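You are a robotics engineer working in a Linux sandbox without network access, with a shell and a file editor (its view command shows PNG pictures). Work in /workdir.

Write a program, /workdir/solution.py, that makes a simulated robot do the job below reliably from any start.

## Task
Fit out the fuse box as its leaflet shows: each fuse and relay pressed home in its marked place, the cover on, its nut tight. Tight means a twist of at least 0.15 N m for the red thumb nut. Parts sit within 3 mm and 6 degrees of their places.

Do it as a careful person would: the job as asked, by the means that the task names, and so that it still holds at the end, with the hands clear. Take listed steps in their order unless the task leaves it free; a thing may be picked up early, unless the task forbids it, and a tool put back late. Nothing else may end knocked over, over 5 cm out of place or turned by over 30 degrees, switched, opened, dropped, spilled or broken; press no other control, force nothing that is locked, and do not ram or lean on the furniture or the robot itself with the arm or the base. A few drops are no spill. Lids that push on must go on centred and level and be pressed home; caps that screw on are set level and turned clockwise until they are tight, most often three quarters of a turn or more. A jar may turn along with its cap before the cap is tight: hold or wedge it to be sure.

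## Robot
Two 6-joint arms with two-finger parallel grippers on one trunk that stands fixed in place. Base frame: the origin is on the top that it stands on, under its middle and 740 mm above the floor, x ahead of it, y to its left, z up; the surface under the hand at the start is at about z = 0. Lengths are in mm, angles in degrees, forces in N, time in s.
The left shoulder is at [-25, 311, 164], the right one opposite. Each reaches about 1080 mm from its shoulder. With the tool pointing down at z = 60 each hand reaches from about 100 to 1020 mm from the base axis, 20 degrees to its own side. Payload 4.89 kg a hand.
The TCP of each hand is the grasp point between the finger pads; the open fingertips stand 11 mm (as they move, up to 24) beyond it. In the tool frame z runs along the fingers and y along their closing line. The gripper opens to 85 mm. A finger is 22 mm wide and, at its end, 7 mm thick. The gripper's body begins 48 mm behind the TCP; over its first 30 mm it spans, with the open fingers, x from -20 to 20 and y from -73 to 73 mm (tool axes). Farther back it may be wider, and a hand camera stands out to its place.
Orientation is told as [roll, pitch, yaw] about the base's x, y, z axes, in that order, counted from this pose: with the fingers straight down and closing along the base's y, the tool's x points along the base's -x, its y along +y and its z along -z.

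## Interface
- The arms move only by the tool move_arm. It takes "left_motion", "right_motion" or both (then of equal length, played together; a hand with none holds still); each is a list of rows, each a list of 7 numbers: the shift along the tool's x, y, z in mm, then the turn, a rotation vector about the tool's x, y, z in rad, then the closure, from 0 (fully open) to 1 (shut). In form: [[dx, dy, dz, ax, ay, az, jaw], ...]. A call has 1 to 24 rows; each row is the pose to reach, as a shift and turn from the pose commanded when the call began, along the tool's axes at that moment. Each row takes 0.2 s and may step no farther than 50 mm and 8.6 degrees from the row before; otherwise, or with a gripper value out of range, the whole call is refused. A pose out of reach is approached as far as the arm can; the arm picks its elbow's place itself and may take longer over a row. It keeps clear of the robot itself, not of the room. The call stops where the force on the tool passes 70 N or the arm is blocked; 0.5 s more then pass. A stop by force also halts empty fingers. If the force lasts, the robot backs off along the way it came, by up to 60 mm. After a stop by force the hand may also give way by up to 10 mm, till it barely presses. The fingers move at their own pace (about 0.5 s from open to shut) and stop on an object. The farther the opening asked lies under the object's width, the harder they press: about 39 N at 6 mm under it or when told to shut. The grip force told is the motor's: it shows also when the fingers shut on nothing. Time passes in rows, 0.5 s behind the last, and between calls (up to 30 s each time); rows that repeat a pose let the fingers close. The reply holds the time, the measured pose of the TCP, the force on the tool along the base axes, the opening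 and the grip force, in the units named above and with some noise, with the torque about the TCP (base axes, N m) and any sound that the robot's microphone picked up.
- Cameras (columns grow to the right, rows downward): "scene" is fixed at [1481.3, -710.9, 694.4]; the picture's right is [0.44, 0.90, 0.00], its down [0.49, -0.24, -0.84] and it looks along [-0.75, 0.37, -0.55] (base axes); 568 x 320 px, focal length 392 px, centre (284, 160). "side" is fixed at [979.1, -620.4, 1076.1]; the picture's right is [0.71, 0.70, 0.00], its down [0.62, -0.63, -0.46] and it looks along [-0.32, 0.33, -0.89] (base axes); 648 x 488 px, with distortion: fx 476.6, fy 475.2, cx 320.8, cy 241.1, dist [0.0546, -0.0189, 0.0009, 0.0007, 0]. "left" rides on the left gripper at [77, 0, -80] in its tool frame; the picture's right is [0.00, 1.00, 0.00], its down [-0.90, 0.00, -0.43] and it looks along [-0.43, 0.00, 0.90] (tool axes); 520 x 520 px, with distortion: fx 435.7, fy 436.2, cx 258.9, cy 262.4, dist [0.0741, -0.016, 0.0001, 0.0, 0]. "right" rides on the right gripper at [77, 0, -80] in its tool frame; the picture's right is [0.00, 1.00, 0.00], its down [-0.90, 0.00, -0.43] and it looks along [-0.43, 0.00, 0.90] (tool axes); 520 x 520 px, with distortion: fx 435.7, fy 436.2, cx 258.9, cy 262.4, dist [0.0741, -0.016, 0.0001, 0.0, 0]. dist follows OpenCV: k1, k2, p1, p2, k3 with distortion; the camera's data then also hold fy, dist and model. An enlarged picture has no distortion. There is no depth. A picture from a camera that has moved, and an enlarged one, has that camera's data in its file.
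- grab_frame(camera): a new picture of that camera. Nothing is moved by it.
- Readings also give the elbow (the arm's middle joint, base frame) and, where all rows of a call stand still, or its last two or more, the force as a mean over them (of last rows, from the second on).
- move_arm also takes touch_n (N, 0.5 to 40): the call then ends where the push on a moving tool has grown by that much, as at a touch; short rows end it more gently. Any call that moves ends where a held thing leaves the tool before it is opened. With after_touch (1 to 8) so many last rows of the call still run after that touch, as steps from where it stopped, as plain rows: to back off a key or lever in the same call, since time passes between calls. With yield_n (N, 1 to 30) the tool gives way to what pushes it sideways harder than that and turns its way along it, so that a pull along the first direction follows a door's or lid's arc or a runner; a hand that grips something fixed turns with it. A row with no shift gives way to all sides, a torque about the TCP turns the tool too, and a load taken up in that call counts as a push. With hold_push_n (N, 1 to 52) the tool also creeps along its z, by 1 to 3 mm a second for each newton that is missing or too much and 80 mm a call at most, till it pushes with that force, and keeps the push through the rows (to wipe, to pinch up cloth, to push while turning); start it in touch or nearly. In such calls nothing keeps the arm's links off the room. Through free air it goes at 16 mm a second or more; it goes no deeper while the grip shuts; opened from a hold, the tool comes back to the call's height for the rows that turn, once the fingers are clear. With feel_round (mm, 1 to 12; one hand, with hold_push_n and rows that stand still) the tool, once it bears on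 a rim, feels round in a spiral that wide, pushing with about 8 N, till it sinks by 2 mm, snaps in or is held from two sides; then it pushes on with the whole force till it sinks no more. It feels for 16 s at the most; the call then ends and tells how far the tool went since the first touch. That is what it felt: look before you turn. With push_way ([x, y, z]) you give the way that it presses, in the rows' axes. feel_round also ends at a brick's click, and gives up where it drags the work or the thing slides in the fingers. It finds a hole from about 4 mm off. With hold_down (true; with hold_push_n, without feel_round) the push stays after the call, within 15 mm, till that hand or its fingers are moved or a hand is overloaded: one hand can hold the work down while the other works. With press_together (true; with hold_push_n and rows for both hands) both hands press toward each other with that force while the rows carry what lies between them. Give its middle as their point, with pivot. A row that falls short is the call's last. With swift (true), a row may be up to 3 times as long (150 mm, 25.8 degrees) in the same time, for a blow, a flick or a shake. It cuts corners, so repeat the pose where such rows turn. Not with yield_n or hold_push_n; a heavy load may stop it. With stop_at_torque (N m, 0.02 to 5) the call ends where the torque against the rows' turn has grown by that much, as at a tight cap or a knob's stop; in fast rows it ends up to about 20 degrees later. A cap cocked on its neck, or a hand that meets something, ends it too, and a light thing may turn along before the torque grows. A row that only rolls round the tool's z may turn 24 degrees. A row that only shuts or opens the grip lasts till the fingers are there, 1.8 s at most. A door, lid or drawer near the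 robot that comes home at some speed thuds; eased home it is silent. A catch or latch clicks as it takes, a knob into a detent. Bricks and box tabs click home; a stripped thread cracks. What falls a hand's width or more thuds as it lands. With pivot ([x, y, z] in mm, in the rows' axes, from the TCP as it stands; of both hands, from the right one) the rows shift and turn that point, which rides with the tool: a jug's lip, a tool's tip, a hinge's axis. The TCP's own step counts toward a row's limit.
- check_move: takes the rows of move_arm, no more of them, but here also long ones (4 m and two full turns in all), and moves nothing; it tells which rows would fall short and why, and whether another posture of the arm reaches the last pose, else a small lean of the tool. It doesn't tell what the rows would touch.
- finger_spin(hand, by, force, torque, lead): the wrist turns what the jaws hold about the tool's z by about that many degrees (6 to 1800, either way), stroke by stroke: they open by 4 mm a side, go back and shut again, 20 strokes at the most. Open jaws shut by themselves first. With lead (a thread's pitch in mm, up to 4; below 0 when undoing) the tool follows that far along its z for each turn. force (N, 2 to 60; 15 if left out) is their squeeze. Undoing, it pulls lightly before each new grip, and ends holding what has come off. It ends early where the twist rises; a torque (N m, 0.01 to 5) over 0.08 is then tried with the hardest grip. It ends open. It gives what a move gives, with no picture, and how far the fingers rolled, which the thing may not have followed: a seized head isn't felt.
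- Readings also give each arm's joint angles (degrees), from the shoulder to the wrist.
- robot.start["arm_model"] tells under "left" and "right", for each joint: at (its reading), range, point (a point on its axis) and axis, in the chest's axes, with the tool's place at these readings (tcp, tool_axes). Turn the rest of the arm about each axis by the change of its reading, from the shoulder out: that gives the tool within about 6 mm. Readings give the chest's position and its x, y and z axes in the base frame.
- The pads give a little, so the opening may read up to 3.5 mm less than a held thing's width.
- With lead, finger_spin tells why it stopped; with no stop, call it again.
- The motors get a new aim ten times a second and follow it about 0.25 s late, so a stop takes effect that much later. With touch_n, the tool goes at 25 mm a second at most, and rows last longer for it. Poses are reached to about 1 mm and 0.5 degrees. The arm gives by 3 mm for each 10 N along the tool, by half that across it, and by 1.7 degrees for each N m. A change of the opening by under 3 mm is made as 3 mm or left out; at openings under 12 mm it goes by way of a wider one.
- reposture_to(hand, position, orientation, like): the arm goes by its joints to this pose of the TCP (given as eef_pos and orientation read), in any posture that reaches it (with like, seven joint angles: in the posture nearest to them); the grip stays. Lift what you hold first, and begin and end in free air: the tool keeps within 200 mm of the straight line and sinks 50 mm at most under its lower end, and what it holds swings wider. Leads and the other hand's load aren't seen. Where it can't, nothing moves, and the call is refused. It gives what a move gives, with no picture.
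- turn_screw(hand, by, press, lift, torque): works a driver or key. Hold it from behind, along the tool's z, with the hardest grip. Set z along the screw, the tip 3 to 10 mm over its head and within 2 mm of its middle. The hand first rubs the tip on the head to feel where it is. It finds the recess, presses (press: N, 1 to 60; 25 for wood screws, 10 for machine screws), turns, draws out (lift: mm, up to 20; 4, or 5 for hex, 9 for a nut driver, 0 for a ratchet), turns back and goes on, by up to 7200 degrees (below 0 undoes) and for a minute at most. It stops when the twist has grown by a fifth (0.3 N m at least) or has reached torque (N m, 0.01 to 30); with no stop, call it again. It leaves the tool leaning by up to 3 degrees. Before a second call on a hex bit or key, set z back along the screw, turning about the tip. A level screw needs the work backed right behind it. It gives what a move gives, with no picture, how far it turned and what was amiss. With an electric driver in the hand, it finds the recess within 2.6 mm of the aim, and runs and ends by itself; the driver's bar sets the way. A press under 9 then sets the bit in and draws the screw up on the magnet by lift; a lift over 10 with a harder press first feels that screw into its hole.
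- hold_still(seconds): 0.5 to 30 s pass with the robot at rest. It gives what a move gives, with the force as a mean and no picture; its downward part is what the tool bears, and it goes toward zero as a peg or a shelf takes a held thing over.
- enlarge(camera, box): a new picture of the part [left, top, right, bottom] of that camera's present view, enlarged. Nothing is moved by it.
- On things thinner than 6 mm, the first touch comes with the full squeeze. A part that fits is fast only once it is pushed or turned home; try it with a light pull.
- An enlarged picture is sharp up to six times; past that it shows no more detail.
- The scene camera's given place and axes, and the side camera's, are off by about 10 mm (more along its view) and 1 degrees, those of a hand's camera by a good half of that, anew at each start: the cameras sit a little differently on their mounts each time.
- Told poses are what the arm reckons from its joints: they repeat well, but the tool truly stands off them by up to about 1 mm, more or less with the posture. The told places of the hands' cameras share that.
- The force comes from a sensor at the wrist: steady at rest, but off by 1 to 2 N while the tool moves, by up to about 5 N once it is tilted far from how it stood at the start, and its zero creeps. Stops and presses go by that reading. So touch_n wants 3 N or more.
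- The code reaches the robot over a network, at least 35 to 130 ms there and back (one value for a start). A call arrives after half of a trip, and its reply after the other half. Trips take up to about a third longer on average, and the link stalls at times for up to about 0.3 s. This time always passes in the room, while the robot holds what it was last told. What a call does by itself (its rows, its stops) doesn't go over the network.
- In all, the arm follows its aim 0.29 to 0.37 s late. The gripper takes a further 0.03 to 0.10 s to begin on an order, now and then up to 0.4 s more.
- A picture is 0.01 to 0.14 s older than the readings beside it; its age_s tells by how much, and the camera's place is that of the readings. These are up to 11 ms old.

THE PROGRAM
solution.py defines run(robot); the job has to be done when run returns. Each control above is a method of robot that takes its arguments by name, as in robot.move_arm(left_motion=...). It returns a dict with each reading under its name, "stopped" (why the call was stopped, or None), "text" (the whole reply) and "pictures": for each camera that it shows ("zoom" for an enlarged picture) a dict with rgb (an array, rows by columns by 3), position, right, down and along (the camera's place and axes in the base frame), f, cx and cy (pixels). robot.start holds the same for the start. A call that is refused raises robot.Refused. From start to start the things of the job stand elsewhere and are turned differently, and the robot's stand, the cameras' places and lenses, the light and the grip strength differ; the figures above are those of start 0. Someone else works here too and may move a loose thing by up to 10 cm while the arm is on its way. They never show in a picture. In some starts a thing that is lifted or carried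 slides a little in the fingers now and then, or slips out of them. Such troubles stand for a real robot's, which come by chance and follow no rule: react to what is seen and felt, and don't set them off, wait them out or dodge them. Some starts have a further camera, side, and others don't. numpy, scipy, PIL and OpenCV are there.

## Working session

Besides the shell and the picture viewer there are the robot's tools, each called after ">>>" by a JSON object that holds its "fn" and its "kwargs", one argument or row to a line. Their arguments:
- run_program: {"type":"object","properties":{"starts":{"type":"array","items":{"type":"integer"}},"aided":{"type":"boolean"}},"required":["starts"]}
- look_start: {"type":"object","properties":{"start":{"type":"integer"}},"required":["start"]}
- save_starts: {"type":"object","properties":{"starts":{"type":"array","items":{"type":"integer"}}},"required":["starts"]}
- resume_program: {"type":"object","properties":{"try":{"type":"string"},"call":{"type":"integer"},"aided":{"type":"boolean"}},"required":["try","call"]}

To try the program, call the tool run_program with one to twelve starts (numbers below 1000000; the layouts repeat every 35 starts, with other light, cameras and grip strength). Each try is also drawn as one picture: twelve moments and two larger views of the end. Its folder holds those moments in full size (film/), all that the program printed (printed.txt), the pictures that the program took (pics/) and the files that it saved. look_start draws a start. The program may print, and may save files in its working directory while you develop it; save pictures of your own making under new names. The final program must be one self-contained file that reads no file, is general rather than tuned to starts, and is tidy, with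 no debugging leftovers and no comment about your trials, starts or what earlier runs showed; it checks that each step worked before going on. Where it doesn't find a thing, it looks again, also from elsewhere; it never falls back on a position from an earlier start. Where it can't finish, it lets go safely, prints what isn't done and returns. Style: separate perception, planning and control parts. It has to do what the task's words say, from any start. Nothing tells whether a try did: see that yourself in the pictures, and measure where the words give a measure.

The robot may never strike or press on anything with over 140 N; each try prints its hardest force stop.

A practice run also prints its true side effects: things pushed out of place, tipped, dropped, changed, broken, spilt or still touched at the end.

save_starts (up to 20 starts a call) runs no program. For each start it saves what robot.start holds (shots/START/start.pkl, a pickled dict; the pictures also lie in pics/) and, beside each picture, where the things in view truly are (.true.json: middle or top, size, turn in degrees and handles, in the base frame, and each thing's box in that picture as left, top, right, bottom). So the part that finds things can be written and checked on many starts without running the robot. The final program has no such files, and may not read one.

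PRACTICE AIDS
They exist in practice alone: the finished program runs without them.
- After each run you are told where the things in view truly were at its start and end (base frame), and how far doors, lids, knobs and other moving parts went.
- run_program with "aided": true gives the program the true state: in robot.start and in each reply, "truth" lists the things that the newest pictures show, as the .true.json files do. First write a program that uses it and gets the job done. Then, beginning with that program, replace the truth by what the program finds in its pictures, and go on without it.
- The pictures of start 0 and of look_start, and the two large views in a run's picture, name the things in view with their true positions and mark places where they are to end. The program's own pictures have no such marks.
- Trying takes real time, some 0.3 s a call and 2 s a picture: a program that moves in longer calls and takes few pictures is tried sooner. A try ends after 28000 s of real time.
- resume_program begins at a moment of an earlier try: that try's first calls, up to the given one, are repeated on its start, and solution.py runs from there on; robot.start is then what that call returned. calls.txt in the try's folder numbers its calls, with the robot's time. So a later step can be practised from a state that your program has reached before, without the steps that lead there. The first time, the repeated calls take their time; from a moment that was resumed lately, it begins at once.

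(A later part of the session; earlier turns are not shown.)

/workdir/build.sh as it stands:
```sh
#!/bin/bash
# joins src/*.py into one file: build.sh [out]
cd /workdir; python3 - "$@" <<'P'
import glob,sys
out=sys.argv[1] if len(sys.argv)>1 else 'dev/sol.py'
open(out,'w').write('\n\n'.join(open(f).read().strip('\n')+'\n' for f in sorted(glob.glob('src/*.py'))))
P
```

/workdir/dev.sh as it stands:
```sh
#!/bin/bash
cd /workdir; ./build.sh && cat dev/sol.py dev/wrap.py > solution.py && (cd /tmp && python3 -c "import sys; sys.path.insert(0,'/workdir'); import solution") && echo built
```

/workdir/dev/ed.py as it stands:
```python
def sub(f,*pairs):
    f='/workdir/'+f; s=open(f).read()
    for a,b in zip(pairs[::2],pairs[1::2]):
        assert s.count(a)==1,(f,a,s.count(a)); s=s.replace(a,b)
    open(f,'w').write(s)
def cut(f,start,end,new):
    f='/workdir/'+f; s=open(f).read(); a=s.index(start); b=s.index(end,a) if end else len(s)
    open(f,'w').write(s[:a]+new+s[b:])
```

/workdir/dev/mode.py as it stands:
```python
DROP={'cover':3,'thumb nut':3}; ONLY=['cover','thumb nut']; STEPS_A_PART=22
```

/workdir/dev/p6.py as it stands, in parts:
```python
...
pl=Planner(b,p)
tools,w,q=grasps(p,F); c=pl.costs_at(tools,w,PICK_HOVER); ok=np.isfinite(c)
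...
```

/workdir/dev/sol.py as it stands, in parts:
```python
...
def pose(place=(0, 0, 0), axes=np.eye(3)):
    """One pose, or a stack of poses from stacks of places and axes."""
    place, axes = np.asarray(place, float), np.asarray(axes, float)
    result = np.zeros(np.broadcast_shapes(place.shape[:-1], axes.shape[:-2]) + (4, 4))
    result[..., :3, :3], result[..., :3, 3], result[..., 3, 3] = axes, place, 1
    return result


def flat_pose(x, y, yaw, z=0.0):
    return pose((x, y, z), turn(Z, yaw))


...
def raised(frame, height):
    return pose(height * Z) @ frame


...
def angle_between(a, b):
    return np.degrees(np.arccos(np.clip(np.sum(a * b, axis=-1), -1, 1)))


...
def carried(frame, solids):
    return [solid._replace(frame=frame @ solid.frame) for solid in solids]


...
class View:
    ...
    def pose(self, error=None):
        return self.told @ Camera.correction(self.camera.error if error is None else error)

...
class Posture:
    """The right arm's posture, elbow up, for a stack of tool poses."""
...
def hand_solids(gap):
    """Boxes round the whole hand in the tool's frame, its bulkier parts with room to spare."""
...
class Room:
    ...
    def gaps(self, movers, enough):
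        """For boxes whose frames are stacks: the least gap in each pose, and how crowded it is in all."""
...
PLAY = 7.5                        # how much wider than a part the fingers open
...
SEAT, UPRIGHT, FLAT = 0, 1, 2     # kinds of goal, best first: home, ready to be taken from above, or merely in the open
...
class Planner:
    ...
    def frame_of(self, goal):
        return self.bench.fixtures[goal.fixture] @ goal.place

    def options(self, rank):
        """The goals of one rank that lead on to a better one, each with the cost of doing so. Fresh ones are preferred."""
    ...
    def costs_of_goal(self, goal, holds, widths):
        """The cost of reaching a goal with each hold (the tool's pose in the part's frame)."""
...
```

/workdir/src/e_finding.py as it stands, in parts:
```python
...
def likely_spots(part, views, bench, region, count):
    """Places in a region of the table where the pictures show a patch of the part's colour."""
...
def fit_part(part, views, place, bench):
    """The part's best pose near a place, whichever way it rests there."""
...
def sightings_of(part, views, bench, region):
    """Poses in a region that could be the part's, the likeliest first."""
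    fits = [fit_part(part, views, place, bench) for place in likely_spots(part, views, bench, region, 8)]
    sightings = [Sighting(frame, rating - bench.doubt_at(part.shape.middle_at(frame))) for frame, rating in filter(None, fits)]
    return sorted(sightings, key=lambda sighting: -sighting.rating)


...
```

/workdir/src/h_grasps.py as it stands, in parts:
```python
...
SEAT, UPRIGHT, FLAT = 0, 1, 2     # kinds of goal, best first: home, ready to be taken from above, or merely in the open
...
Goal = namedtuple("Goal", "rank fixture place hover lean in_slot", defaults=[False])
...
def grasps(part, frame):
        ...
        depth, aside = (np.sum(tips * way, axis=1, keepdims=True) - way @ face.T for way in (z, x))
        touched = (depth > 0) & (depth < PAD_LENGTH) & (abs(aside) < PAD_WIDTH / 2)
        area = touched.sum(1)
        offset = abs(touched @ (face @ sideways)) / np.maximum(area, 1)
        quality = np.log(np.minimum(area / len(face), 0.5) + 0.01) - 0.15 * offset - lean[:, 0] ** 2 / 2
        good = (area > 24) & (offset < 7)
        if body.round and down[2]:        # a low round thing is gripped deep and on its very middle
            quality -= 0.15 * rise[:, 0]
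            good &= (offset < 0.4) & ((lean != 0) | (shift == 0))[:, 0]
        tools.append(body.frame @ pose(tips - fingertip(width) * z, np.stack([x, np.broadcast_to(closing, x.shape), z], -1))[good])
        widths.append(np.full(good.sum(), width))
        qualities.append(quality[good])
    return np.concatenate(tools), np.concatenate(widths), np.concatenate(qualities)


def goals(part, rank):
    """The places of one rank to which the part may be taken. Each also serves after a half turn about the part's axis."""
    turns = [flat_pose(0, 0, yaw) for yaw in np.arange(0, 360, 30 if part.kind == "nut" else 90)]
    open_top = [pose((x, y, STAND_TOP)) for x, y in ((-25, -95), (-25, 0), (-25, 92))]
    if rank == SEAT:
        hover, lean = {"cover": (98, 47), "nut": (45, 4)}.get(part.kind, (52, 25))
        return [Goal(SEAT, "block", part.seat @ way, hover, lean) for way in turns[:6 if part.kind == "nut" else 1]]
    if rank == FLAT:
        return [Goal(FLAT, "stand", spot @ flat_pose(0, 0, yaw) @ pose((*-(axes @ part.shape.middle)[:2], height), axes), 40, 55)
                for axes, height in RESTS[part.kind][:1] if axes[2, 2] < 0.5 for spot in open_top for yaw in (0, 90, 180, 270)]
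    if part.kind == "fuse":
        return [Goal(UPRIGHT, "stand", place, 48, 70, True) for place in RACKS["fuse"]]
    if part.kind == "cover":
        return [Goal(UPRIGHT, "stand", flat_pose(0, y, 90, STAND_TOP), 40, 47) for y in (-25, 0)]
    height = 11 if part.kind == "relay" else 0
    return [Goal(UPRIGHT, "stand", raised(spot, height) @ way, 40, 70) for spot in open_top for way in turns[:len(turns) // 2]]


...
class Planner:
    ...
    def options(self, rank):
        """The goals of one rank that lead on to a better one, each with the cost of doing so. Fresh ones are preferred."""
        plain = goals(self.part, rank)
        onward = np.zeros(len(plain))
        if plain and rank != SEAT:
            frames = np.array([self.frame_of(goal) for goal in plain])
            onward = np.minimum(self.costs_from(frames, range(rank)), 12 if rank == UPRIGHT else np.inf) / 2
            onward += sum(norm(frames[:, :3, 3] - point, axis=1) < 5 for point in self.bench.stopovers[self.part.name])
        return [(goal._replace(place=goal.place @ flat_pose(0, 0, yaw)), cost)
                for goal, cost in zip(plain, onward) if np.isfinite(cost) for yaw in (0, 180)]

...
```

```bash
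cd /workdir && python3 - <<'E'
exec(open('dev/ed.py').read())
sub('src/h_grasps.py',
'''Each also serves after a half turn about the part's axis."""
    turns = [flat_pose(0, 0, yaw) for yaw in np.arange(0, 360, 30 if part.kind == "nut" else 90)]
''','''Each also serves with the part turned into itself."""
''',
'''        return [Goal(SEAT, "block", part.seat @ way, hover, lean) for way in turns[:6 if part.kind == "nut" else 1]]''',
'''        return [Goal(SEAT, "block", part.seat, hover, lean)]''',
'''    height = 11 if part.kind == "relay" else 0
    return [Goal(UPRIGHT, "stand", raised(spot, height) @ way, 40, 70) for spot in open_top for way in turns[:len(turns) // 2]]''',
'''    ways = [flat_pose(0, 0, yaw, 11) for yaw in (0, 90)] if part.kind == "relay" else [pose()]
    return [Goal(UPRIGHT, "stand", spot @ way, 40, 70) for spot in open_top for way in ways]''',
'''if np.isfinite(cost) for yaw in (0, 180)]''','''if np.isfinite(cost) for yaw in range(0, 360, 30 if self.part.kind == "nut" else 180)]''')
E
./dev.sh; time timeout 550 python3 dev/p5.py 1 14 nut
```

```text
built
8 4 thumb nut rest 2 level 0 blk [   8. -116.] std [220. -36.] z [ 0. -0. -1.] FAIL[ 868. -351.    6.]
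9 3 thumb nut rest 2 level 0 blk [  60. -101.] std [272. -21.] z [ 0. -0. -1.] FAIL[ 920. -336.    6.]
real	0m53.943s
user	0m53.486s
sys	0m0.437s
```

```bash
cd /workdir && sed -i '/^print(.---.)/,$d' dev/p6.py && cat >> dev/p6.py <<'E'
print('---')
for goal,cost in pl.options(FLAT)[::1]:
    T=pl.frame_of(goal)@holds; l=angle_between(T[:,:3,2],-Z)
    c=np.isfinite(pl.costs_of_goal(goal._replace(lean=75),holds,w[ok]))
    if c.any(): print(pl.frame_of(goal)[:3,3].round(),pl.frame_of(goal)[:3,2].round(),round(cost,1),l[c].round(), (T[c,:3,0]@Z).round(1))
print('best at 45')
for goal,cost in pl.options(FLAT)[::1]:
    T=pl.frame_of(goal)@holds; l=angle_between(T[:,:3,2],-Z)
    for k in np.flatnonzero(l<46)[:8:2]:
        g=[round(pl.room.gaps(carried(T[[k]],[h]),8.)[0][0],1) for h in hand_solids(w[0]+PLAY)]
        print(pl.frame_of(goal)[:3,2].round(),Posture(T[[k]]).possible,Posture(T[[k]]).angles.round(),g)
E
python3 dev/p6.py | sed -n '/---/,$p' | sed 's/np.float64//g' | head -60
```

```text
---
[ 623. -420.   32.] [0. 1. 0.] 1.5 [68. 68.] [0.9 0.9]
[ 623. -420.   32.] [0. 1. 0.] 1.5 [60. 60. 68. 68.] [0.9 0.9 0.9 0.9]
[ 623. -420.   32.] [0. 1. 0.] 1.5 [60. 60. 68. 68.] [0.9 0.9 0.9 0.9]
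[ 623. -420.   32.] [0. 1. 0.] 1.5 [60. 60. 68. 68.] [0.9 0.9 0.9 0.9]
[ 623. -420.   32.] [0. 1. 0.] 1.5 [60. 60. 68. 68.] [0.9 0.9 0.9 0.9]
[ 632. -410.   32.] [-1.  0.  0.] 1.5 [68. 68.] [0.9 0.9]
[ 632. -410.   32.] [-1.  0.  0.] 1.5 [60. 60. 68. 68.] [0.9 0.9 0.9 0.9]
[ 632. -410.   32.] [-1.  0.  0.] 1.5 [60. 60. 68. 68.] [0.9 0.9 0.9 0.9]
[ 632. -410.   32.] [-1.  0.  0.] 1.5 [60. 60. 68. 68.] [0.9 0.9 0.9 0.9]
[ 632. -410.   32.] [-1.  0.  0.] 1.5 [60. 60. 68. 68.] [0.9 0.9 0.9 0.9]
[ 632. -315.   32.] [-1.  0.  0.] 1.5 [60. 60.] [0.9 0.9]
[ 632. -315.   32.] [-1.  0.  0.] 1.5 [60. 60.] [0.9 0.9]
[ 632. -315.   32.] [-1.  0.  0.] 1.5 [60. 60.] [0.9 0.9]
[ 632. -315.   32.] [-1.  0.  0.] 1.5 [60. 60.] [0.9 0.9]
best at 45
[ 0. -1.  0.] [ True] [[  7.   7. -45. -99.]] [(0.4), (3.2), (6.0), (8.0), (0.4), (3.2), (6.0), (8.0), (8.0), (8.0), (8.0), (8.0), (8.0), (1.2), (8.0), (8.0), (0.9)]
[ 0. -1.  0.] [ True] [[  7.   7. -45. -99.]] [(-2.6), (0.2), (3.0), (8.0), (-2.6), (0.2), (3.0), (8.0), (8.0), (8.0), (8.0), (8.0), (8.0), (-1.8), (8.0), (8.0), (0.9)]
[ 0. -1.  0.] [ True] [[  7.   7. -45.  81.]] [(-2.6), (0.2), (3.0), (8.0), (-2.6), (0.2), (3.0), (8.0), (8.0), (8.0), (8.0), (8.0), (8.0), (8.0), (8.0), (8.0), (0.9)]
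[ 0. -1.  0.] [ True] [[  7.   7. -45.  81.]] [(0.4), (3.2), (6.0), (8.0), (0.4), (3.2), (6.0), (8.0), (8.0), (8.0), (8.0), (8.0), (8.0), (8.0), (8.0), (8.0), (0.9)]
[ 0. -1.  0.] [ True] [[  7.   7. -45. -99.]] [(0.4), (3.2), (6.0), (8.0), (0.4), (3.2), (6.0), (8.0), (8.0), (8.0), (8.0), (8.0), (8.0), (1.2), (8.0), (8.0), (0.9)]
[ 0. -1.  0.] [ True] [[  7.   7. -45. -99.]] [(-2.6), (0.2), (3.0), (8.0), (-2.6), (0.2), (3.0), (8.0), (8.0), (8.0), (8.0), (8.0), (8.0), (-1.8), (8.0), (8.0), (0.9)]
[ 0. -1.  0.] [ True] [[  7.   7. -45.  81.]] [(-2.6), (0.2), (3.0), (8.0), (-2.6), (0.2), (3.0), (8.0), (8.0), (8.0), (8.0), (8.0), (8.0), (8.0), (8.0), (8.0), (0.9)]
[ 0. -1.  0.] [ True] [[  7.   7. -45.  81.]] [(0.4), (3.2), (6.0), (8.0), (0.4), (3.2), (6.0), (8.0), (8.0), (8.0), (8.0), (8.0), (8.0), (8.0), (8.0), (8.0), (0.9)]
[ 0. -1.  0.] [ True] [[  7.   7. -45. -99.]] [(0.4), (3.2), (6.0), (8.0), (0.4), (3.2), (6.0), (8.0), (8.0), (8.0), (8.0), (8.0), (8.0), (1.2), (8.0), (8.0), (0.9)]
[ 0. -1.  0.] [ True] [[  7.   7. -45. -99.]] [(-2.6), (0.2), (3.0), (8.0), (-2.6), (0.2), (3.0), (8.0), (8.0), (8.0), (8.0), (8.0), (8.0), (-1.8), (8.0), (8.0), (0.9)]
[ 0. -1.  0.] [ True] [[  7.   7. -45.  81.]] [(-2.6), (0.2), (3.0), (8.0), (-2.6), (0.2), (3.0), (8.0), (8.0), (8.0), (8.0), (8.0), (8.0), (8.0), (8.0), (8.0), (0.9)]
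[ 0. -1.  0.] [ True] [[  7.   7. -45.  81.]] [(0.4), (3.2), (6.0), (8.0), (0.4), (3.2), (6.0), (8.0), (8.0), (8.0), (8.0), (8.0), (8.0), (8.0), (8.0), (8.0), (0.9)]
[ 0. -1.  0.] [ True] [[  7.   7. -45. -99.]] [(0.4), (3.2), (6.0), (8.0), (0.4), (3.2), (6.0), (8.0), (8.0), (8.0), (8.0), (8.0), (8.0), (1.2), (8.0), (8.0), (0.9)]
[ 0. -1.  0.] [ True] [[  7.   7. -45. -99.]] [(-2.6), (0.2), (3.0), (8.0), (-2.6), (0.2), (3.0), (8.0), (8.0), (8.0), (8.0), (8.0), (8.0), (-1.8), (8.0), (8.0), (0.9)]
[ 0. -1.  0.] [ True] [[  7.   7. -45.  81.]] [(-2.6), (0.2), (3.0), (8.0), (-2.6), (0.2), (3.0), (8.0), (8.0), (8.0), (8.0), (8.0), (8.0), (8.0), (8.0), (8.0), (0.9)]
[ 0. -1.  0.] [ True] [[  7.   7. -45.  81.]] [(0.4), (3.2), (6.0), (8.0), (0.4), (3.2), (6.0), (8.0), (8.0), (8.0), (8.0), (8.0), (8.0), (8.0), (8.0), (8.0), (0.9)]
[ 1. -0.  0.] [ True] [[-20. -43.  14.  14.]] [(0.4), (3.2), (6.0), (8.0), (0.4), (3.2), (6.0), (8.0), (8.0), (8.0), (8.0), (8.0), (8.0), (8.0), (8.0), (8.0), (8.0)]
[ 1. -0.  0.] [ True] [[-20. -43.  14.  14.]] [(-2.6), (0.2), (3.0), (8.0), (-2.6), (0.2), (3.0), (8.0), (8.0), (8.0), (8.0), (8.0), (8.0), (8.0), (8.0), (8.0), (8.0)]
[ 1. -0.  0.] [ True] [[ -20.  -43.   14. -166.]] [(-2.6), (0.2), (3.0), (8.0), (-2.6), (0.2), (3.0), (8.0), (8.0), (8.0), (8.0), (8.0), (8.0), (8.0), (8.0), (8.0), (8.0)]
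[ 1. -0.  0.] [ True] [[ -20.  -43.   14. -166.]] [(0.4), (3.2), (6.0), (8.0), (0.4), (3.2), (6.0), (8.0), (8.0), (8.0), (8.0), (8.0), (8.0), (8.0), (8.0), (8.0), (8.0)]
[ 1. -0.  0.] [ True] [[-20. -43.  14.  14.]] [(0.4), (3.2), (6.0), (8.0), (0.4), (3.2), (6.0), (8.0), (8.0), (8.0), (8.0), (8.0), (8.0), (8.0), (8.0), (8.0), (8.0)]
[ 1. -0.  0.] [ True] [[-20. -43.  14.  14.]] [(-2.6), (0.2), (3.0), (8.0), (-2.6), (0.2), (3.0), (8.0), (8.0), (8.0), (8.0), (8.0), (8.0), (8.0), (8.0), (8.0), (8.0)]
[ 1. -0.  0.] [ True] [[ -20.  -43.   14. -166.]] [(-2.6), (0.2), (3.0), (8.0), (-2.6), (0.2), (3.0), (8.0), (8.0), (8.0), (8.0), (8.0), (8.0), (8.0), (8.0), (8.0), (8.0)]
[ 1. -0.  0.] [ True] [[ -20.  -43.   14. -166.]] [(0.4), (3.2), (6.0), (8.0), (0.4), (3.2), (6.0), (8.0), (8.0), (8.0), (8.0), (8.0), (8.0), (8.0), (8.0), (8.0), (8.0)]
[ 1. -0.  0.] [ True] [[-20. -43.  14.  14.]] [(0.4), (3.2), (6.0), (8.0), (0.4), (3.2), (6.0), (8.0), (8.0), (8.0), (8.0), (8.0), (8.0), (8.0), (8.0), (8.0), (8.0)]
[ 1. -0.  0.] [ True] [[-20. -43.  14.  14.]] [(-2.6), (0.2), (3.0), (8.0), (-2.6), (0.2), (3.0), (8.0), (8.0), (8.0), (8.0), (8.0), (8.0), (8.0), (8.0), (8.0), (8.0)]
[ 1. -0.  0.] [ True] [[ -20.  -43.   14. -166.]] [(-2.6), (0.2), (3.0), (8.0), (-2.6), (0.2), (3.0), (8.0), (8.0), (8.0), (8.0), (8.0), (8.0), (8.0), (8.0), (8.0), (8.0)]
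[ 1. -0.  0.] [ True] [[ -20.  -43.   14. -166.]] [(0.4), (3.2), (6.0), (8.0), (0.4), (3.2), (6.0), (8.0), (8.0), (8.0), (8.0), (8.0), (8.0), (8.0), (8.0), (8.0), (8.0)]
[ 1. -0.  0.] [ True] [[-20. -43.  14.  14.]] [(0.4), (3.2), (6.0), (8.0), (0.4), (3.2), (6.0), (8.0), (8.0), (8.0), (8.0), (8.0), (8.0), (8.0), (8.0), (8.0), (8.0)]
[ 1. -0.  0.] [ True] [[-20. -43.  14.  14.]] [(-2.6), (0.2), (3.0), (8.0), (-2.6), (0.2), (3.0), (8.0), (8.0), (8.0), (8.0), (8.0), (8.0), (8.0), (8.0), (8.0), (8.0)]
[ 1. -0.  0.] [ True] [[ -20.  -43.   14. -166.]] [(-2.6), (0.2), (3.0), (8.0), (-2.6), (0.2), (3.0), (8.0), (8.0), (8.0), (8.0), (8.0), (8.0), (8.0), (8.0), (8.0), (8.0)]
[ 1. -0.  0.] [ True] [[ -20.  -43.   14. -166.]] [(0.4), (3.2), (6.0), (8.0), (0.4), (3.2), (6.0), (8.0), (8.0), (8.0), (8.0), (8.0), (8.0), (8.0), (8.0), (8.0), (8.0)]
[0. 1. 0.] [ True] [[-31.  27.  37. 130.]] [(0.4), (3.2), (6.0), (8.0), (0.4), (3.2), (6.0), (8.0), (8.0), (8.0), (8.0), (8.0), (8.0), (8.0), (8.0), (8.0), (8.0)]
[0. 1. 0.] [ True] [[-31.  27.  37. 130.]] [(-2.6), (0.2), (3.0), (8.0), (-2.6), (0.2), (3.0), (8.0), (8.0), (8.0), (8.0), (8.0), (8.0), (8.0), (8.0), (8.0), (8.0)]
[0. 1. 0.] [ True] [[-31.  27.  37. -50.]] [(-2.6), (0.2), (3.0), (8.0), (-2.6), (0.2), (3.0), (8.0), (8.0), (8.0), (8.0), (8.0), (8.0), (8.0), (8.0), (8.0), (8.0)]
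[0. 1. 0.] [ True] [[-31.  27.  37. -50.]] [(0.4), (3.2), (6.0), (8.0), (0.4), (3.2), (6.0), (8.0), (8.0), (8.0), (8.0), (8.0), (8.0), (8.0), (8.0), (8.0), (8.0)]
[0. 1. 0.] [ True] [[-31.  27.  37. 130.]] [(0.4), (3.2), (6.0), (8.0), (0.4), (3.2), (6.0), (8.0), (8.0), (8.0), (8.0), (8.0), (8.0), (8.0), (8.0), (8.0), (8.0)]
[0. 1. 0.] [ True] [[-31.  27.  37. 130.]] [(-2.6), (0.2), (3.0), (8.0), (-2.6), (0.2), (3.0), (8.0), (8.0), (8.0), (8.0), (8.0), (8.0), (8.0), (8.0), (8.0), (8.0)]
[0. 1. 0.] [ True] [[-31.  27.  37. -50.]] [(-2.6), (0.2), (3.0), (8.0), (-2.6), (0.2), (3.0), (8.0), (8.0), (8.0), (8.0), (8.0), (8.0), (8.0), (8.0), (8.0), (8.0)]
[0. 1. 0.] [ True] [[-31.  27.  37. -50.]] [(0.4), (3.2), (6.0), (8.0), (0.4), (3.2), (6.0), (8.0), (8.0), (8.0), (8.0), (8.0), (8.0), (8.0), (8.0), (8.0), (8.0)]
[0. 1. 0.] [ True] [[-31.  27.  37. 130.]] [(0.4), (3.2), (6.0), (8.0), (0.4), (3.2), (6.0), (8.0), (8.0), (8.0), (8.0), (8.0), (8.0), (8.0), (8.0), (8.0), (8.0)]
[0. 1. 0.] [ True] [[-31.  27.  37. 130.]] [(-2.6), (0.2), (3.0), (8.0), (-2.6), (0.2), (3.0), (8.0), (8.0), (8.0), (8.0), (8.0), (8.0), (8.0), (8.0), (8.0), (8.0)]
[0. 1. 0.] [ True] [[-31.  27.  37. -50.]] [(-2.6), (0.2), (3.0), (8.0), (-2.6), (0.2), (3.0), (8.0), (8.0), (8.0), (8.0), (8.0), (8.0), (8.0), (8.0), (8.0), (8.0)]
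[0. 1. 0.] [ True] [[-31.  27.  37. -50.]] [(0.4), (3.2), (6.0), (8.0), (0.4), (3.2), (6.0), (8.0), (8.0), (8.0), (8.0), (8.0), (8.0), (8.0), (8.0), (8.0), (8.0)]Exception ignored on flushing sys.stdout:
BrokenPipeError: [Errno 32] Broken pipe
```

```bash
cd /workdir && python3 - <<'E'
exec(open('dev/ed.py').read())
sub('src/h_grasps.py','good &= (offset < 0.4) & ((lean != 0) | (shift == 0))[:, 0]','good &= (offset < 0.8) & ((lean != 0) | (shift == 0))[:, 0]')
E
./dev.sh; time timeout 550 python3 dev/p5.py 1 30 nut
```

```text
built
real	2m19.393s
user	2m18.184s
sys	0m1.124s
```

```bash
cd /workdir && cat dev/r6.py; ls runs | tail -30 | tr '\n' ' '; ls runs/* | head -0; df -h . | tail -1
```

```text
exec(open('/workdir/dev/lb.py').read())
# survey: rank and rating of the true sighting, best false one
for name,V,cam,T in surveys(sys.argv[1]):
    if not T: continue
    t0=time.time(); b=find_block(V,cam); s=find_stand(V)
    B=Bench(); B.fixtures=dict(block=b,stand=s); M=TableMap(V,WORK_AREA); B.outline=M.outline()
    B.scenery=[o for f in M.easels(B.solids()[1:],SHOULDER) for o in EASEL.at(f)]
    out=[]; allc={p.name:np.array(T[TN[p.name]]['centre'])[:2] for p in PARTS if TN[p.name] in T}
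    for p in PARTS:
        if p.name not in allc: continue
        c=allc[p.name]; spots=likely_spots(p,V,B,WORK_AREA,6)
        S=[fit_part(p,V,x,B) for x in spots]
        tr=[(k,x.rating) for k,x in enumerate(S) if x and norm(p.shape.middle_at(x.frame)[:2]-c)<12]
        fa=[(x.rating,p.shape.middle_at(x.frame)) for x in S if x and min(norm(p.shape.middle_at(x.frame)[:2]-q) for q in allc.values())>20]
        f=max(fa,key=lambda a:a[0]) if fa else None
        out.append('%s %s%s'%(p.name[:3]+p.kind[0],'#%d %.2f'%max(tr,key=lambda a:a[1]) if tr else 'MISS',' F%.2f%s'%(f[0],f[1].round().astype(int)) if f and f[0]>.5 else ''))
    print(name[4:],'%.0fs'%(time.time()-t0),' | '.join(out),flush=True)
015_start0 016_start0 016_start1 017_start0 017_start1 018_start0 018_start43 019_start0 020_start0 020_start1 020_start2 021_start2 021_start3 021_start4 022_start10 022_start5 022_start6 022_start7 022_start8 022_start9 023_start10 023_start11 023_start12 023_start13 023_start14 023_start6 024_start15 024_start16 024_start17 024_start18 /dev/vda        252G  5.3G   76G   7% /
```

```bash
cd /workdir && (timeout 560 python3 dev/r6.py 024 > /tmp/r6a.txt 2>&1; ) & cd /workdir && (timeout 560 python3 dev/r6.py 023 > /tmp/r6b.txt 2>&1; timeout 200 python3 dev/p5.py 5 60 fuse,relay > /tmp/p5.txt 2>&1) ; wait; cat /tmp/r6a.txt /tmp/r6b.txt /tmp/p5.txt
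```

```text
start15 36s yelf #0 1.47 F0.71[ 786 -281   28] | gref #0 1.43 F0.84[ 812 -284   28] | oraf #0 1.39 F0.62[ 832 -286   29] | redf #0 1.57 F0.65[ 861 -289   28] | bluf #0 1.68 F0.85[ 888 -292   28] | whif #0 1.37 F1.06[ 747 -196    9] | blar MISS F0.55[ 759 -199   28] | grer #0 1.22 F0.74[ 675 -117   19] | covc #0 1.35 F0.68[679 103  60] | thun #0 1.53
start16 38s yelf #0 1.28 F0.58[ 738 -336   26] | gref #0 1.47 F0.74[ 769 -335   26] | oraf #0 1.24 | redf #1 1.45 F0.56[ 349 -107   17] | bluf #0 1.52 F0.75[ 847 -334   26] | whif MISS F0.91[ 921 -219    5] | blar #0 1.09 F0.65[1040 -388   21] | grer #0 1.13 F0.80[ 656 -169   14] | covc #0 1.24 F0.63[632 107  60] | thun #0 1.39
start17 35s yelf #0 1.38 F0.69[ 801 -286   27] | gref #0 1.52 F0.82[ 824 -286   26] | oraf #0 1.15 | redf #0 1.50 F0.65[ 875 -286   27] | bluf #0 1.54 F0.85[ 902 -286   27] | whif #0 1.39 F1.06[ 753 -210    9] | blar #0 1.26 F0.83[1124 -242   24] | grer #0 1.22 F0.62[ 700 -130   24] | covc #1 1.17 F0.87[709 110  60] | thun #1 1.41 F0.67[394 -58  14]
start18 35s yelf #0 1.25 F0.72[ 798 -279   29] | gref #0 1.43 F0.83[ 823 -278   27] | oraf #0 1.18 F0.60[ 844 -279   30] | redf #0 1.54 F0.59[ 874 -278   27] | bluf #0 1.63 F0.79[ 900 -278   27] | whif #2 1.31 F0.96[ 751 -199    9] | blar #0 1.10 F0.65[1167 -164   24] | grer #0 1.29 F0.65[ 675 -114   24] | covc #0 1.24 F0.65[680 107  60] | thun #1 1.51
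start10 36s yelf #0 1.22 F0.74[ 321 -403   15] | gref #0 1.46 F0.80[ 803 -289   28] | oraf #0 1.32 | redf #1 1.57 F0.59[ 854 -288   27] | bluf #0 1.58 F0.83[ 880 -288   27] | whif #0 1.48 F1.01[ 730 -210    9] | blar #0 1.30 F0.56[ 741 -268   28] | grer #0 1.28 F0.53[ 729 -183   28] | covc #1 1.40 F0.56[1129 -156   60] | thun #0 1.52
start11 37s yelf #0 1.23 F0.70[ 805 -290   29] | gref #0 1.52 F0.81[ 830 -290   27] | oraf #0 1.41 | redf #0 1.57 F0.62[ 879 -292   27] | bluf #0 1.64 F0.81[ 906 -293   27] | whif #0 1.43 F1.04[ 760 -211    9] | blar #0 1.26 F0.61[ 771 -225   35] | grer #0 1.30 F0.75[ 757 -262   13] | covc #0 1.43 F0.71[1080 -191  103] | thun #1 1.44
start12 38s yelf #0 1.24 | gref #0 1.44 F0.58[ 865 -384   15] | oraf #0 1.28 | redf #0 1.34 | bluf #0 1.57 | whif #0 1.52 F1.05[ 700 -409    9] | blar #0 1.27 F0.57[ 765 -345   29] | grer #1 1.20 F0.78[1014 -165   14] | covc #0 1.15 F0.86[245   4  60] | thun #1 1.39
start13 36s yelf #0 1.24 F0.70[ 789 -328   27] | gref #0 1.50 F0.72[ 811 -327   26] | oraf #0 1.45 | redf #1 1.58 F0.54[ 391 -107   12] | bluf #0 1.58 F0.74[ 889 -325   26] | whif #4 1.36 F1.02[ 737 -255    9] | blar #0 1.29 F0.60[1148  -91   14] | grer #0 1.32 F0.70[ 738 -256   14] | covc #0 1.38 F0.53[324 -87  60] | thun #0 1.37
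start14 34s yelf #0 1.26 F0.79[ 319 -403   15] | gref #0 1.62 | oraf #0 1.31 F0.63[ 847 -275   28] | redf #0 1.50 F0.68[ 875 -275   27] | bluf #0 1.62 F0.82[ 903 -275   27] | whif #0 1.54 F1.08[ 753 -199    9] | blar #0 1.27 F0.62[ 764 -212   35] | grer #0 1.21 F0.80[ 674 -111   14] | covc #0 1.32 F0.57[1121 -198   60] | thun #1 1.46
start6 30s yelf #0 1.13 F0.73[ 317 -405   15] | gref #0 1.53 F0.82[ 817 -290   27] | oraf #0 1.27 F0.60[ 845 -290   29] | redf #1 1.36 F0.56[329  42  15] | bluf #0 1.48 F0.80[ 895 -290   27] | whif #0 1.50 F1.07[ 745 -212    9] | blar #0 1.29 F0.63[1149  -79   14] | grer #0 1.18 F0.80[ 693 -117   14] | covc #0 1.36 F0.71[1128  -73   60] | thun #0 1.47 F0.59[328  41  14]
16 9 red fuse rest 2 level 0 blk [-103.  -99.] std [118. -20.] z [ 0. -0. -1.] D38 D96 F37 U20 S0 
```

```bash
cd /workdir && for s in 15 16; do echo == $s; grep -n -m14 -E "found|find e|survey" runs/024_start$s/trace.txt | cut -c1-170; done; cat dev/lb.py
```

```text
== 15
11:  found thumb nut 1.69 [ 786.5 -364.1    8.5] err [ 0.5 -1.1 -0.5] yaw 66.7 tilt 0.0/0
12:  found blue fuse 1.68 [ 843.7 -406.2    4.7] err [ 1.6 -1.   0.5] yaw 0.6 tilt 88.5/88
13:  found red fuse 1.57 [ 562.6 -327.     4.7] err [ 0.7 -0.6  0.5] yaw -0.4 tilt 88.5/88
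14:  found yellow fuse 1.47 [ 597.  -473.1    4.7] err [ 0.7 -1.9  0.5] yaw 0.4 tilt 88.5/88
15:  found green fuse 1.43 [ 737.7 -373.9    4.7] err [ 0.8 -1.   0.5] yaw 0.3 tilt 88.5/88
16:  found orange fuse 1.39 [ 494.8 -287.4    4.7] err [ 1.2 -0.6  0.5] yaw 0.8 tilt 88.5/88
17:  found white fuse 1.37 [ 966.2 -369.8    4.7] err [ 0.4 -1.7  0.5] yaw 0.2 tilt 88.5/88
18:  found cover 1.34 [1064.1 -256.5   61. ] err [ 1.1 -1.5 -0.5] yaw 0.6 tilt 0.0/0
19:  found grey relay 1.22 [ 674.1 -468.2   14. ] err [ 1.  -1.9  0. ] yaw 1.5 tilt 90.0/90
20:  find e0 50s missing ['black relay']
34:  found black relay 1.39 [ 490.6 -386.4   14. ] err [-0.5  0.1  0. ] yaw 0.2 tilt 90.0/90
35:  find e2 1s missing []
36:survey 69s cam [-1.5  0.6  5.7 -0.   0.4 -0.4] block [ 857.1 -233.5] -6.59 ([857.0, -232.0], -7.0) stand [ 648.1 -315.7] -0.02 ([648.0, -315.0], 0.0) scenery [(array([
47:  found cover 1.26 [1057.7 -257.5   61. ] err [-1.3 -1.5 -0.5] yaw -0.3 tilt 0.0/0
== 16
11:  found blue fuse 1.52 [ 894.3 -432.3    4.7] err [0.1 0.8 0.5] yaw -0.8 tilt 88.5/88
12:  found thumb nut 1.51 [ 728.7 -502.9    8.5] err [-0.3  1.1 -0.5] yaw 11.9 tilt 0.0/0
13:  found green fuse 1.47 [ 737.6 -388.2    4.7] err [-0.3  1.2  0.5] yaw 0.4 tilt 88.5/88
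14:  found red fuse 1.45 [ 476.4 -394.1    4.7] err [0.  1.8 0.5] yaw 0.6 tilt 88.5/88
15:  found yellow fuse 1.28 [ 812.6 -411.7    4.7] err [-0.1  2.1  0.5] yaw -0.4 tilt 88.5/88
16:  found white fuse 1.26 [ 886.1 -488.7    4.7] err [0.6 0.3 0.5] yaw -2.0 tilt 88.5/88
17:  found orange fuse 1.24 [ 433.8 -320.3    4.7] err [-0.6  2.7  0.5] yaw -2.3 tilt 88.5/88
18:  found cover 1.21 [1009.3 -390.    61. ] err [-0.7  1.  -0.5] yaw -0.4 tilt 0.0/0
19:  found grey relay 1.13 [ 694.8 -443.4   14. ] err [0.8 0.3 0. ] yaw 1.2 tilt 90.0/90
20:  found black relay 1.09 [ 471.5 -480.1   14. ] err [-0.6  2.5  0. ] yaw 3.8 tilt 90.0/90
21:  find e0 50s missing []
22:survey 54s cam [-2.5  0.4 -5.2  0.5 -0.   0.1] block [ 808.5 -282. ] 0.68 ([808.0, -283.0], 1.0) stand [ 597.7 -363.7] -0.08 ([598.0, -365.0], 0.0) scenery [(array([47
33:  found cover 1.27 [1009.4 -389.    61. ] err [-0.6  2.  -0.5] yaw 0.2 tilt 0.0/0
34:  find e4 1s missing []
import sys,pickle,os,time
os.environ['OMP_NUM_THREADS']='1';os.environ['OPENBLAS_NUM_THREADS']='1'
_f='/tmp/sol_%d.py'%os.getpid(); os.system('cd /workdir; ./build.sh '+_f)
exec(compile(open(_f).read(),_f,'exec'))
np.set_printoptions(suppress=True,precision=2,linewidth=200)
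PN={p.name:p for p in PARTS}
TN={p.name:{'fuse':'large '+p.name,'relay':p.name,'cover':'clear fuse cover','nut':'red thumb nut'}[p.kind] for p in PARTS}
def load(run):
    import glob
    d=pickle.load(open(glob.glob('/workdir/runs/%s*/log.pkl'%run)[0],'rb')); return d['log'],d['events']
def camera_of(ev):
    c=Camera(); c.error=ev['state']['error']; c.white=ev['state']['white']; return c
def bench_of(ev):
    s=ev['state']; b=Bench(); b.fixtures=dict(s['fixtures']); b.scenery=[Solid(*o) for o in s['scenery']]; b.outline=s['outline']; b.places=dict(s['places']); b.seated=[PN[n] for n in s['seated']]; return b
def view_of(log,i,cam): return View(log[i]["pic"],log[i]["tool"],log[i]["gap"],cam,[Solid(*o) for o in log[i].get("load",[])])
def draw(view,items,point=None,size=70,out=520,base=None):
    img=view.rgb if base is None else base
    if point is None: o=np.zeros(2); k=out/view.size[0]
    else:
        c=view.project(point[None])[0]; h=size/2*view.scale(point); o=c-h; k=out/(2*h)
    M=np.array([[k,0,-o[0]*k],[0,k,-o[1]*k]]); im=cv2.warpAffine(img,M,(out,out),flags=cv2.INTER_CUBIC)
    for solids,col in items:
        for s in solids:
            if s.round:
                a=np.linspace(0,2*np.pi,40)
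                for z in(-1,1):
                    P=apply(s.frame,np.c_[np.cos(a),np.sin(a),0*a+z]*s.half); p=(view.project(P)-o)*k
                    cv2.polylines(im,[np.int32(p*16)],False,col,1,cv2.LINE_AA,4)
                continue
            C=lattice(*[(-1,1)]*3); p=(view.project(apply(s.frame,C*s.half))-o)*k
            for i in range(8):
                for j in range(i):
                    if abs(C[i]-C[j]).sum()==2: cv2.line(im,tuple(np.int32(np.clip(p[i],-3000,3000)*16).tolist()),tuple(np.int32(np.clip(p[j],-3000,3000)*16).tolist()),col,1,cv2.LINE_AA,4)
    return im
def save(ims,cols=3,name='/workdir/v/t.png'):
    ims=list(ims); 
    while len(ims)%cols: ims.append(np.zeros_like(ims[0]))
    cv2.imwrite(name,np.vstack([np.hstack(ims[i:i+cols]) for i in range(0,len(ims),cols)])[...,::-1])
def grey(a): return np.uint8(np.clip(a,0,1)*255)[...,None].repeat(3,2)
def views_from_pics(run,cam,gap=85.3):
    import glob,json
    from PIL import Image
    V=[]
    for f in sorted(glob.glob('/workdir/runs/%s/pics/*_right.png'%run)):
        if '/000_' in f: continue
        p=json.load(open(f[:-4]+'.json')); p['rgb']=np.array(Image.open(f).convert('RGB'))
        C=pose(p['position'],np.array([p['right'],p['down'],p['along']]).T)
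        M=pose(CAMERA_PLACE,np.array([Y,np.cross(Y,unit(CAMERA_AXIS)),unit(CAMERA_AXIS)]).T*[1,-1,1])
        if np.linalg.det(M[:3,:3])<0: M[:3,1]*=-1
        V.append(View(p,C@inv(M),gap,cam))
    return V
def surveys(pattern='0'):
    import glob
    for d in sorted(glob.glob('/workdir/runs/%s*'%pattern)):
        name=d.split('/')[-1]; cam=Camera()
        if name.startswith('008'):
            if not os.path.exists(d+'/log.pkl'): continue
            L=pickle.load(open(d+'/log.pkl','rb')); V=[View(l['pic'],pose(l['p'],l['R']),l['gap'],cam) for l in L['log'][:8]]
            T={x['name']:x for x in (L['truth'] if isinstance(L['truth'],list) else L['truth'].values())}
        elif name=='020_start2': V=views_from_pics(name,cam)[:9]; T={}
        elif name>='020' and os.path.exists(d+'/log.pkl'):
            log,E=load(name); V=[view_of(log,i,cam) for i in range(9)]; T=E[0]['truth']
        else: continue
        yield name,V,cam,T
```

```bash
cd /workdir && python3 - <<'E'
exec(open('dev/ed.py').read())
sub('src/e_finding.py','''    fits = [fit_part(part, views, place, bench) for place in likely_spots(part, views, bench, region, 8)]
''','''    count = 12 if part.shape.body.stuff in ("pale", "dark") else 6        # greys have more look-alikes than colours
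    fits = [fit_part(part, views, place, bench) for place in likely_spots(part, views, bench, region, count)]
''')
E
echo "DROP={'yellow fuse':2,'white fuse':2,'black relay':2,'cover':1,'thumb nut':1}; ONLY=['yellow fuse','white fuse','black relay','cover','thumb nut']; STEPS_A_PART=24" > dev/mode.py; ./dev.sh
```

```text
built
```

>>> {"fn": "run_program", "kwargs": {
  "starts": [19,20,21,22],
  "aided": true
}}

```text
start 19: the program ran to its end; ended at 811 s after 345 calls; force stops 0; side effects: none; picture: runs/025_start19/film.png
truly, at the start (base frame, mm): fuse block middle [850.0, -242.0, 47.0], turned -3.0 degrees; clear fuse cover middle [1075.0, -262.0, 34.0], turned 99.0 degrees; large yellow fuse middle [840.0, -389.0, 4.0], turned -59.0 degrees; large green fuse middle [946.0, -398.0, 4.0], turned 31.0 degrees; large orange fuse middle [505.0, -236.0, 4.0], turned -158.0 degrees; large red fuse middle [559.0, -273.0, 4.0], turned 91.0 degrees; large blue fuse middle [723.0, -448.0, 4.0], turned 13.0 degrees; large white fuse middle [770.0, -362.0, 4.0], turned 58.0 degrees; black relay middle [778.0, -450.0, 14.0], turned -77.0 degrees; grey relay middle [552.0, -439.0, 14.0], turned 91.0 degrees; red thumb nut middle [1072.0, -412.0, 8.0], turned -42.0 degrees; model boat leaflet middle [519.0, 30.0, 133.0], turned -90.0 degrees; model water can middle [325.0, -403.0, 25.0], turned -90.0 degrees; mushroom vent middle [325.0, -351.0, 20.0], turned -90.0 degrees; bow board middle [255.0, -403.0, 32.0], turned -90.0 degrees; model chimney middle [325.0, -299.0, 30.0], turned -90.0 degrees
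truly, at the end (base frame, mm): fuse block middle [849.0, -242.0, 47.0], turned -3.0 degrees; clear fuse cover middle [850.0, -243.0, 47.0], turned 177.0 degrees; large yellow fuse middle [780.0, -262.0, 39.0], turned -3.0 degrees; large green fuse middle [946.0, -398.0, 4.0], turned 31.0 degrees; large orange fuse middle [505.0, -236.0, 4.0], turned -158.0 degrees; large red fuse middle [559.0, -273.0, 4.0], turned 91.0 degrees; large blue fuse middle [723.0, -448.0, 4.0], turned 13.0 degrees; large white fuse middle [915.0, -270.0, 39.0], turned -3.0 degrees; black relay middle [810.0, -217.0, 42.0], turned -3.0 degrees; grey relay middle [552.0, -439.0, 14.0], turned 91.0 degrees; red thumb nut middle [849.0, -242.0, 88.0], turned -44.0 degrees; fuse stand middle [648.0, -315.0, 9.0], turned 0.0 degrees; model boat leaflet middle [519.0, 30.0, 133.0], turned -90.0 degrees; model water can middle [325.0, -403.0, 25.0], turned -90.0 degrees
Not done: the green fuse (its turn never came).
Not done: the orange fuse (its turn never came).
Not done: the red fuse (its turn never came).
Not done: the blue fuse (its turn never came).
Not done: the grey relay (its turn never came).
yel:slipped out of the | yel:slipped out of the | whi:slipped out of the | whi:slipped out of the | bla:isn't where was | bla:slipped out of the | bla:isn't where was | bla:slipped out of the | bla:isn't where was | cov:slipped out of the | thu:slipped out of the

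start 20: the program ran to its end; ended at 817 s after 340 calls; force stops 0; side effects: none; picture: runs/025_start20/film.png
truly, at the start (base frame, mm): fuse block middle [853.0, -225.0, 47.0], turned 3.0 degrees; clear fuse cover middle [1087.0, -298.0, 34.0], turned 95.0 degrees; large yellow fuse middle [801.0, -360.0, 4.0], turned 127.0 degrees; large green fuse middle [509.0, -438.0, 4.0], turned -150.0 degrees; large orange fuse middle [756.0, -421.0, 4.0], turned 47.0 degrees; large red fuse middle [878.0, -434.0, 4.0], turned -32.0 degrees; large blue fuse middle [558.0, -226.0, 4.0], turned 55.0 degrees; large white fuse middle [941.0, -364.0, 4.0], turned 13.0 degrees; black relay middle [491.0, -279.0, 14.0], turned 120.0 degrees; grey relay middle [629.0, -456.0, 14.0], turned -13.0 degrees; red thumb nut middle [743.0, -364.0, 8.0], turned 162.0 degrees; model boat leaflet middle [519.0, 30.0, 133.0], turned -90.0 degrees; cabin roof middle [372.0, 30.0, 21.0], turned -90.0 degrees; roof rest middle [372.0, 30.0, 6.0], turned -90.0 degrees; model hull middle [255.0, 30.0, 26.0], turned -90.0 degrees; model water can middle [325.0, -403.0, 25.0], turned -90.0 degrees
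truly, at the end (base frame, mm): fuse block middle [851.0, -225.0, 47.0], turned 3.0 degrees; clear fuse cover middle [852.0, -226.0, 48.0], turned -177.0 degrees; large yellow fuse middle [785.0, -253.0, 39.0], turned -177.0 degrees; large green fuse middle [509.0, -438.0, 4.0], turned -150.0 degrees; large orange fuse middle [756.0, -421.0, 4.0], turned 47.0 degrees; large red fuse middle [878.0, -434.0, 4.0], turned -32.0 degrees; large blue fuse middle [558.0, -226.0, 4.0], turned 55.0 degrees; large white fuse middle [920.0, -245.0, 39.0], turned 3.0 degrees; black relay middle [810.0, -206.0, 42.0], turned 3.0 degrees; grey relay middle [629.0, -456.0, 14.0], turned -13.0 degrees; red thumb nut middle [851.0, -225.0, 88.0], turned 143.0 degrees; fuse stand middle [647.0, -314.0, 9.0], turned 0.0 degrees; model boat leaflet middle [519.0, 30.0, 133.0], turned -90.0 degrees; red cabin middle [340.0, 330.0, 21.0], turned -90.0 degrees; model water can middle [325.0, -403.0, 25.0], turned -90.0 degrees
truly, parts that move: kitchen scale tare button slides from 0 (shut) to 2 (open) mm: -0 at the start, -0 to -0 on the way, -0 at the end
Not done: the green fuse (its turn never came).
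Not done: the orange fuse (its turn never came).
Not done: the red fuse (its turn never came).
Not done: the blue fuse (its turn never came).
Not done: the grey relay (its turn never came).
yel:slipped out of the | yel:slipped out of the | whi:slipped out of the | whi:slipped out of the | bla:slipped out of the | bla:the fingers met so | bla:slipped out of the | bla:its blades didn't  | cov:slipped out of the | thu:slipped out of the | thu:slipped out of the

start 21: the program ran to its end; ended at 876 s after 382 calls; force stops 0; side effects: none; picture: runs/025_start21/film.png
truly, at the start (base frame, mm): fuse block middle [878.0, -228.0, 47.0], turned 0.0 degrees; clear fuse cover middle [1079.0, -299.0, 34.0], turned -86.0 degrees; large yellow fuse middle [846.0, -432.0, 4.0], turned 66.0 degrees; large green fuse middle [751.0, -449.0, 4.0], turned 132.0 degrees; large orange fuse middle [770.0, -383.0, 4.0], turned 33.0 degrees; large red fuse middle [866.0, -340.0, 4.0], turned 31.0 degrees; large blue fuse middle [570.0, -212.0, 4.0], turned 62.0 degrees; large white fuse middle [663.0, -173.0, 4.0], turned -110.0 degrees; black relay middle [508.0, -372.0, 14.0], turned -3.0 degrees; grey relay middle [489.0, -241.0, 14.0], turned -167.0 degrees; red thumb nut middle [933.0, -400.0, 8.0], turned 125.0 degrees; model boat leaflet middle [519.0, 30.0, 133.0], turned -90.0 degrees; cabin roof middle [372.0, 30.0, 21.0], turned -90.0 degrees; roof rest middle [372.0, 30.0, 6.0], turned -90.0 degrees; model hull middle [255.0, 30.0, 26.0], turned -90.0 degrees; model water can middle [325.0, -403.0, 25.0], turned -90.0 degrees
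truly, at the end (base frame, mm): fuse block middle [876.0, -228.0, 47.0], turned 0.0 degrees; clear fuse cover middle [877.0, -229.0, 48.0], turned 0.0 degrees; large yellow fuse middle [809.0, -253.0, 39.0], turned 0.0 degrees; large green fuse middle [751.0, -449.0, 4.0], turned 132.0 degrees; large orange fuse middle [770.0, -383.0, 4.0], turned 33.0 degrees; large red fuse middle [866.0, -340.0, 4.0], turned 31.0 degrees; large blue fuse middle [570.0, -212.0, 4.0], turned 62.0 degrees; large white fuse middle [944.0, -252.0, 39.0], turned 0.0 degrees; black relay middle [836.0, -206.0, 42.0], turned -180.0 degrees; grey relay middle [489.0, -241.0, 14.0], turned -167.0 degrees; red thumb nut middle [876.0, -228.0, 88.0], turned 79.0 degrees; fuse stand middle [648.0, -315.0, 9.0], turned 0.0 degrees; model boat leaflet middle [519.0, 30.0, 133.0], turned -90.0 degrees; model water can middle [325.0, -403.0, 25.0], turned -90.0 degrees
truly, parts that move: kitchen scale tare button slides from 0 (shut) to 2 (open) mm: -0 at the start, -0 to -0 on the way, -0 at the end
Not done: the green fuse (its turn never came).
Not done: the orange fuse (its turn never came).
Not done: the red fuse (its turn never came).
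Not done: the blue fuse (its turn never came).
Not done: the grey relay (its turn never came).
yel:slipped out of the | yel:slipped out of the | yel:the fingers didn't | whi:slipped out of the | whi:slipped out of the | bla:slipped out of the | bla:slipped out of the | bla:slipped out of the | bla:slipped out of the | cov:slipped out of the | thu:slipped out of the

start 22: the program ran to its end; ended at 898 s after 390 calls; force stops 0; side effects: none; picture: runs/025_start22/film.png
truly, at the start (base frame, mm): fuse block middle [860.0, -235.0, 47.0], turned 0.0 degrees; clear fuse cover middle [1088.0, -340.0, 34.0], turned 98.0 degrees; large yellow fuse middle [700.0, -156.0, 4.0], turned 114.0 degrees; large green fuse middle [525.0, -253.0, 4.0], turned -156.0 degrees; large orange fuse middle [642.0, -456.0, 4.0], turned 1.0 degrees; large red fuse middle [539.0, -361.0, 4.0], turned -127.0 degrees; large blue fuse middle [809.0, -443.0, 4.0], turned 148.0 degrees; large white fuse middle [967.0, -375.0, 4.0], turned 107.0 degrees; black relay middle [796.0, -361.0, 14.0], turned 29.0 degrees; grey relay middle [879.0, -358.0, 14.0], turned -16.0 degrees; red thumb nut middle [932.0, -443.0, 8.0], turned -46.0 degrees; model boat leaflet middle [519.0, 30.0, 133.0], turned -90.0 degrees; cabin roof middle [372.0, 30.0, 21.0], turned -90.0 degrees; roof rest middle [372.0, 30.0, 6.0], turned -90.0 degrees; model hull middle [255.0, 30.0, 26.0], turned -90.0 degrees; fuse stand middle [648.0, -315.0, 9.0], turned 0.0 degrees
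truly, at the end (base frame, mm): fuse block middle [859.0, -235.0, 47.0], turned 0.0 degrees; clear fuse cover middle [858.0, -234.0, 47.0], turned 180.0 degrees; large yellow fuse middle [792.0, -259.0, 39.0], turned 0.0 degrees; large green fuse middle [525.0, -253.0, 4.0], turned -156.0 degrees; large orange fuse middle [642.0, -456.0, 4.0], turned 1.0 degrees; large red fuse middle [539.0, -361.0, 4.0], turned -127.0 degrees; large blue fuse middle [809.0, -443.0, 4.0], turned 148.0 degrees; large white fuse middle [927.0, -260.0, 39.0], turned 0.0 degrees; black relay middle [819.0, -213.0, 42.0], turned 0.0 degrees; grey relay middle [879.0, -358.0, 14.0], turned -16.0 degrees; red thumb nut middle [859.0, -235.0, 88.0], turned -52.0 degrees; fuse stand middle [648.0, -315.0, 9.0], turned 0.0 degrees; model boat leaflet middle [519.0, 30.0, 133.0], turned -90.0 degrees; red cabin middle [340.0, 330.0, 21.0], turned -90.0 degrees; model water can middle [325.0, -403.0, 25.0], turned -90.0 degrees
truly, parts that move: kitchen scale tare button slides from 0 (shut) to 2 (open) mm: -0 at the start, -0 to -0 on the way, -0 at the end
Not done: the green fuse (its turn never came).
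Not done: the orange fuse (its turn never came).
Not done: the red fuse (its turn never came).
Not done: the blue fuse (its turn never came).
Not done: the grey relay (its turn never came).
yel:slipped out of the | yel:slipped out of the | slide | whi:slipped out of the | whi:slipped out of the | bla:slipped out of the | bla:slipped out of the | cov:slipped out of the | thu:slipped out of the | thu:slipped out of the
```

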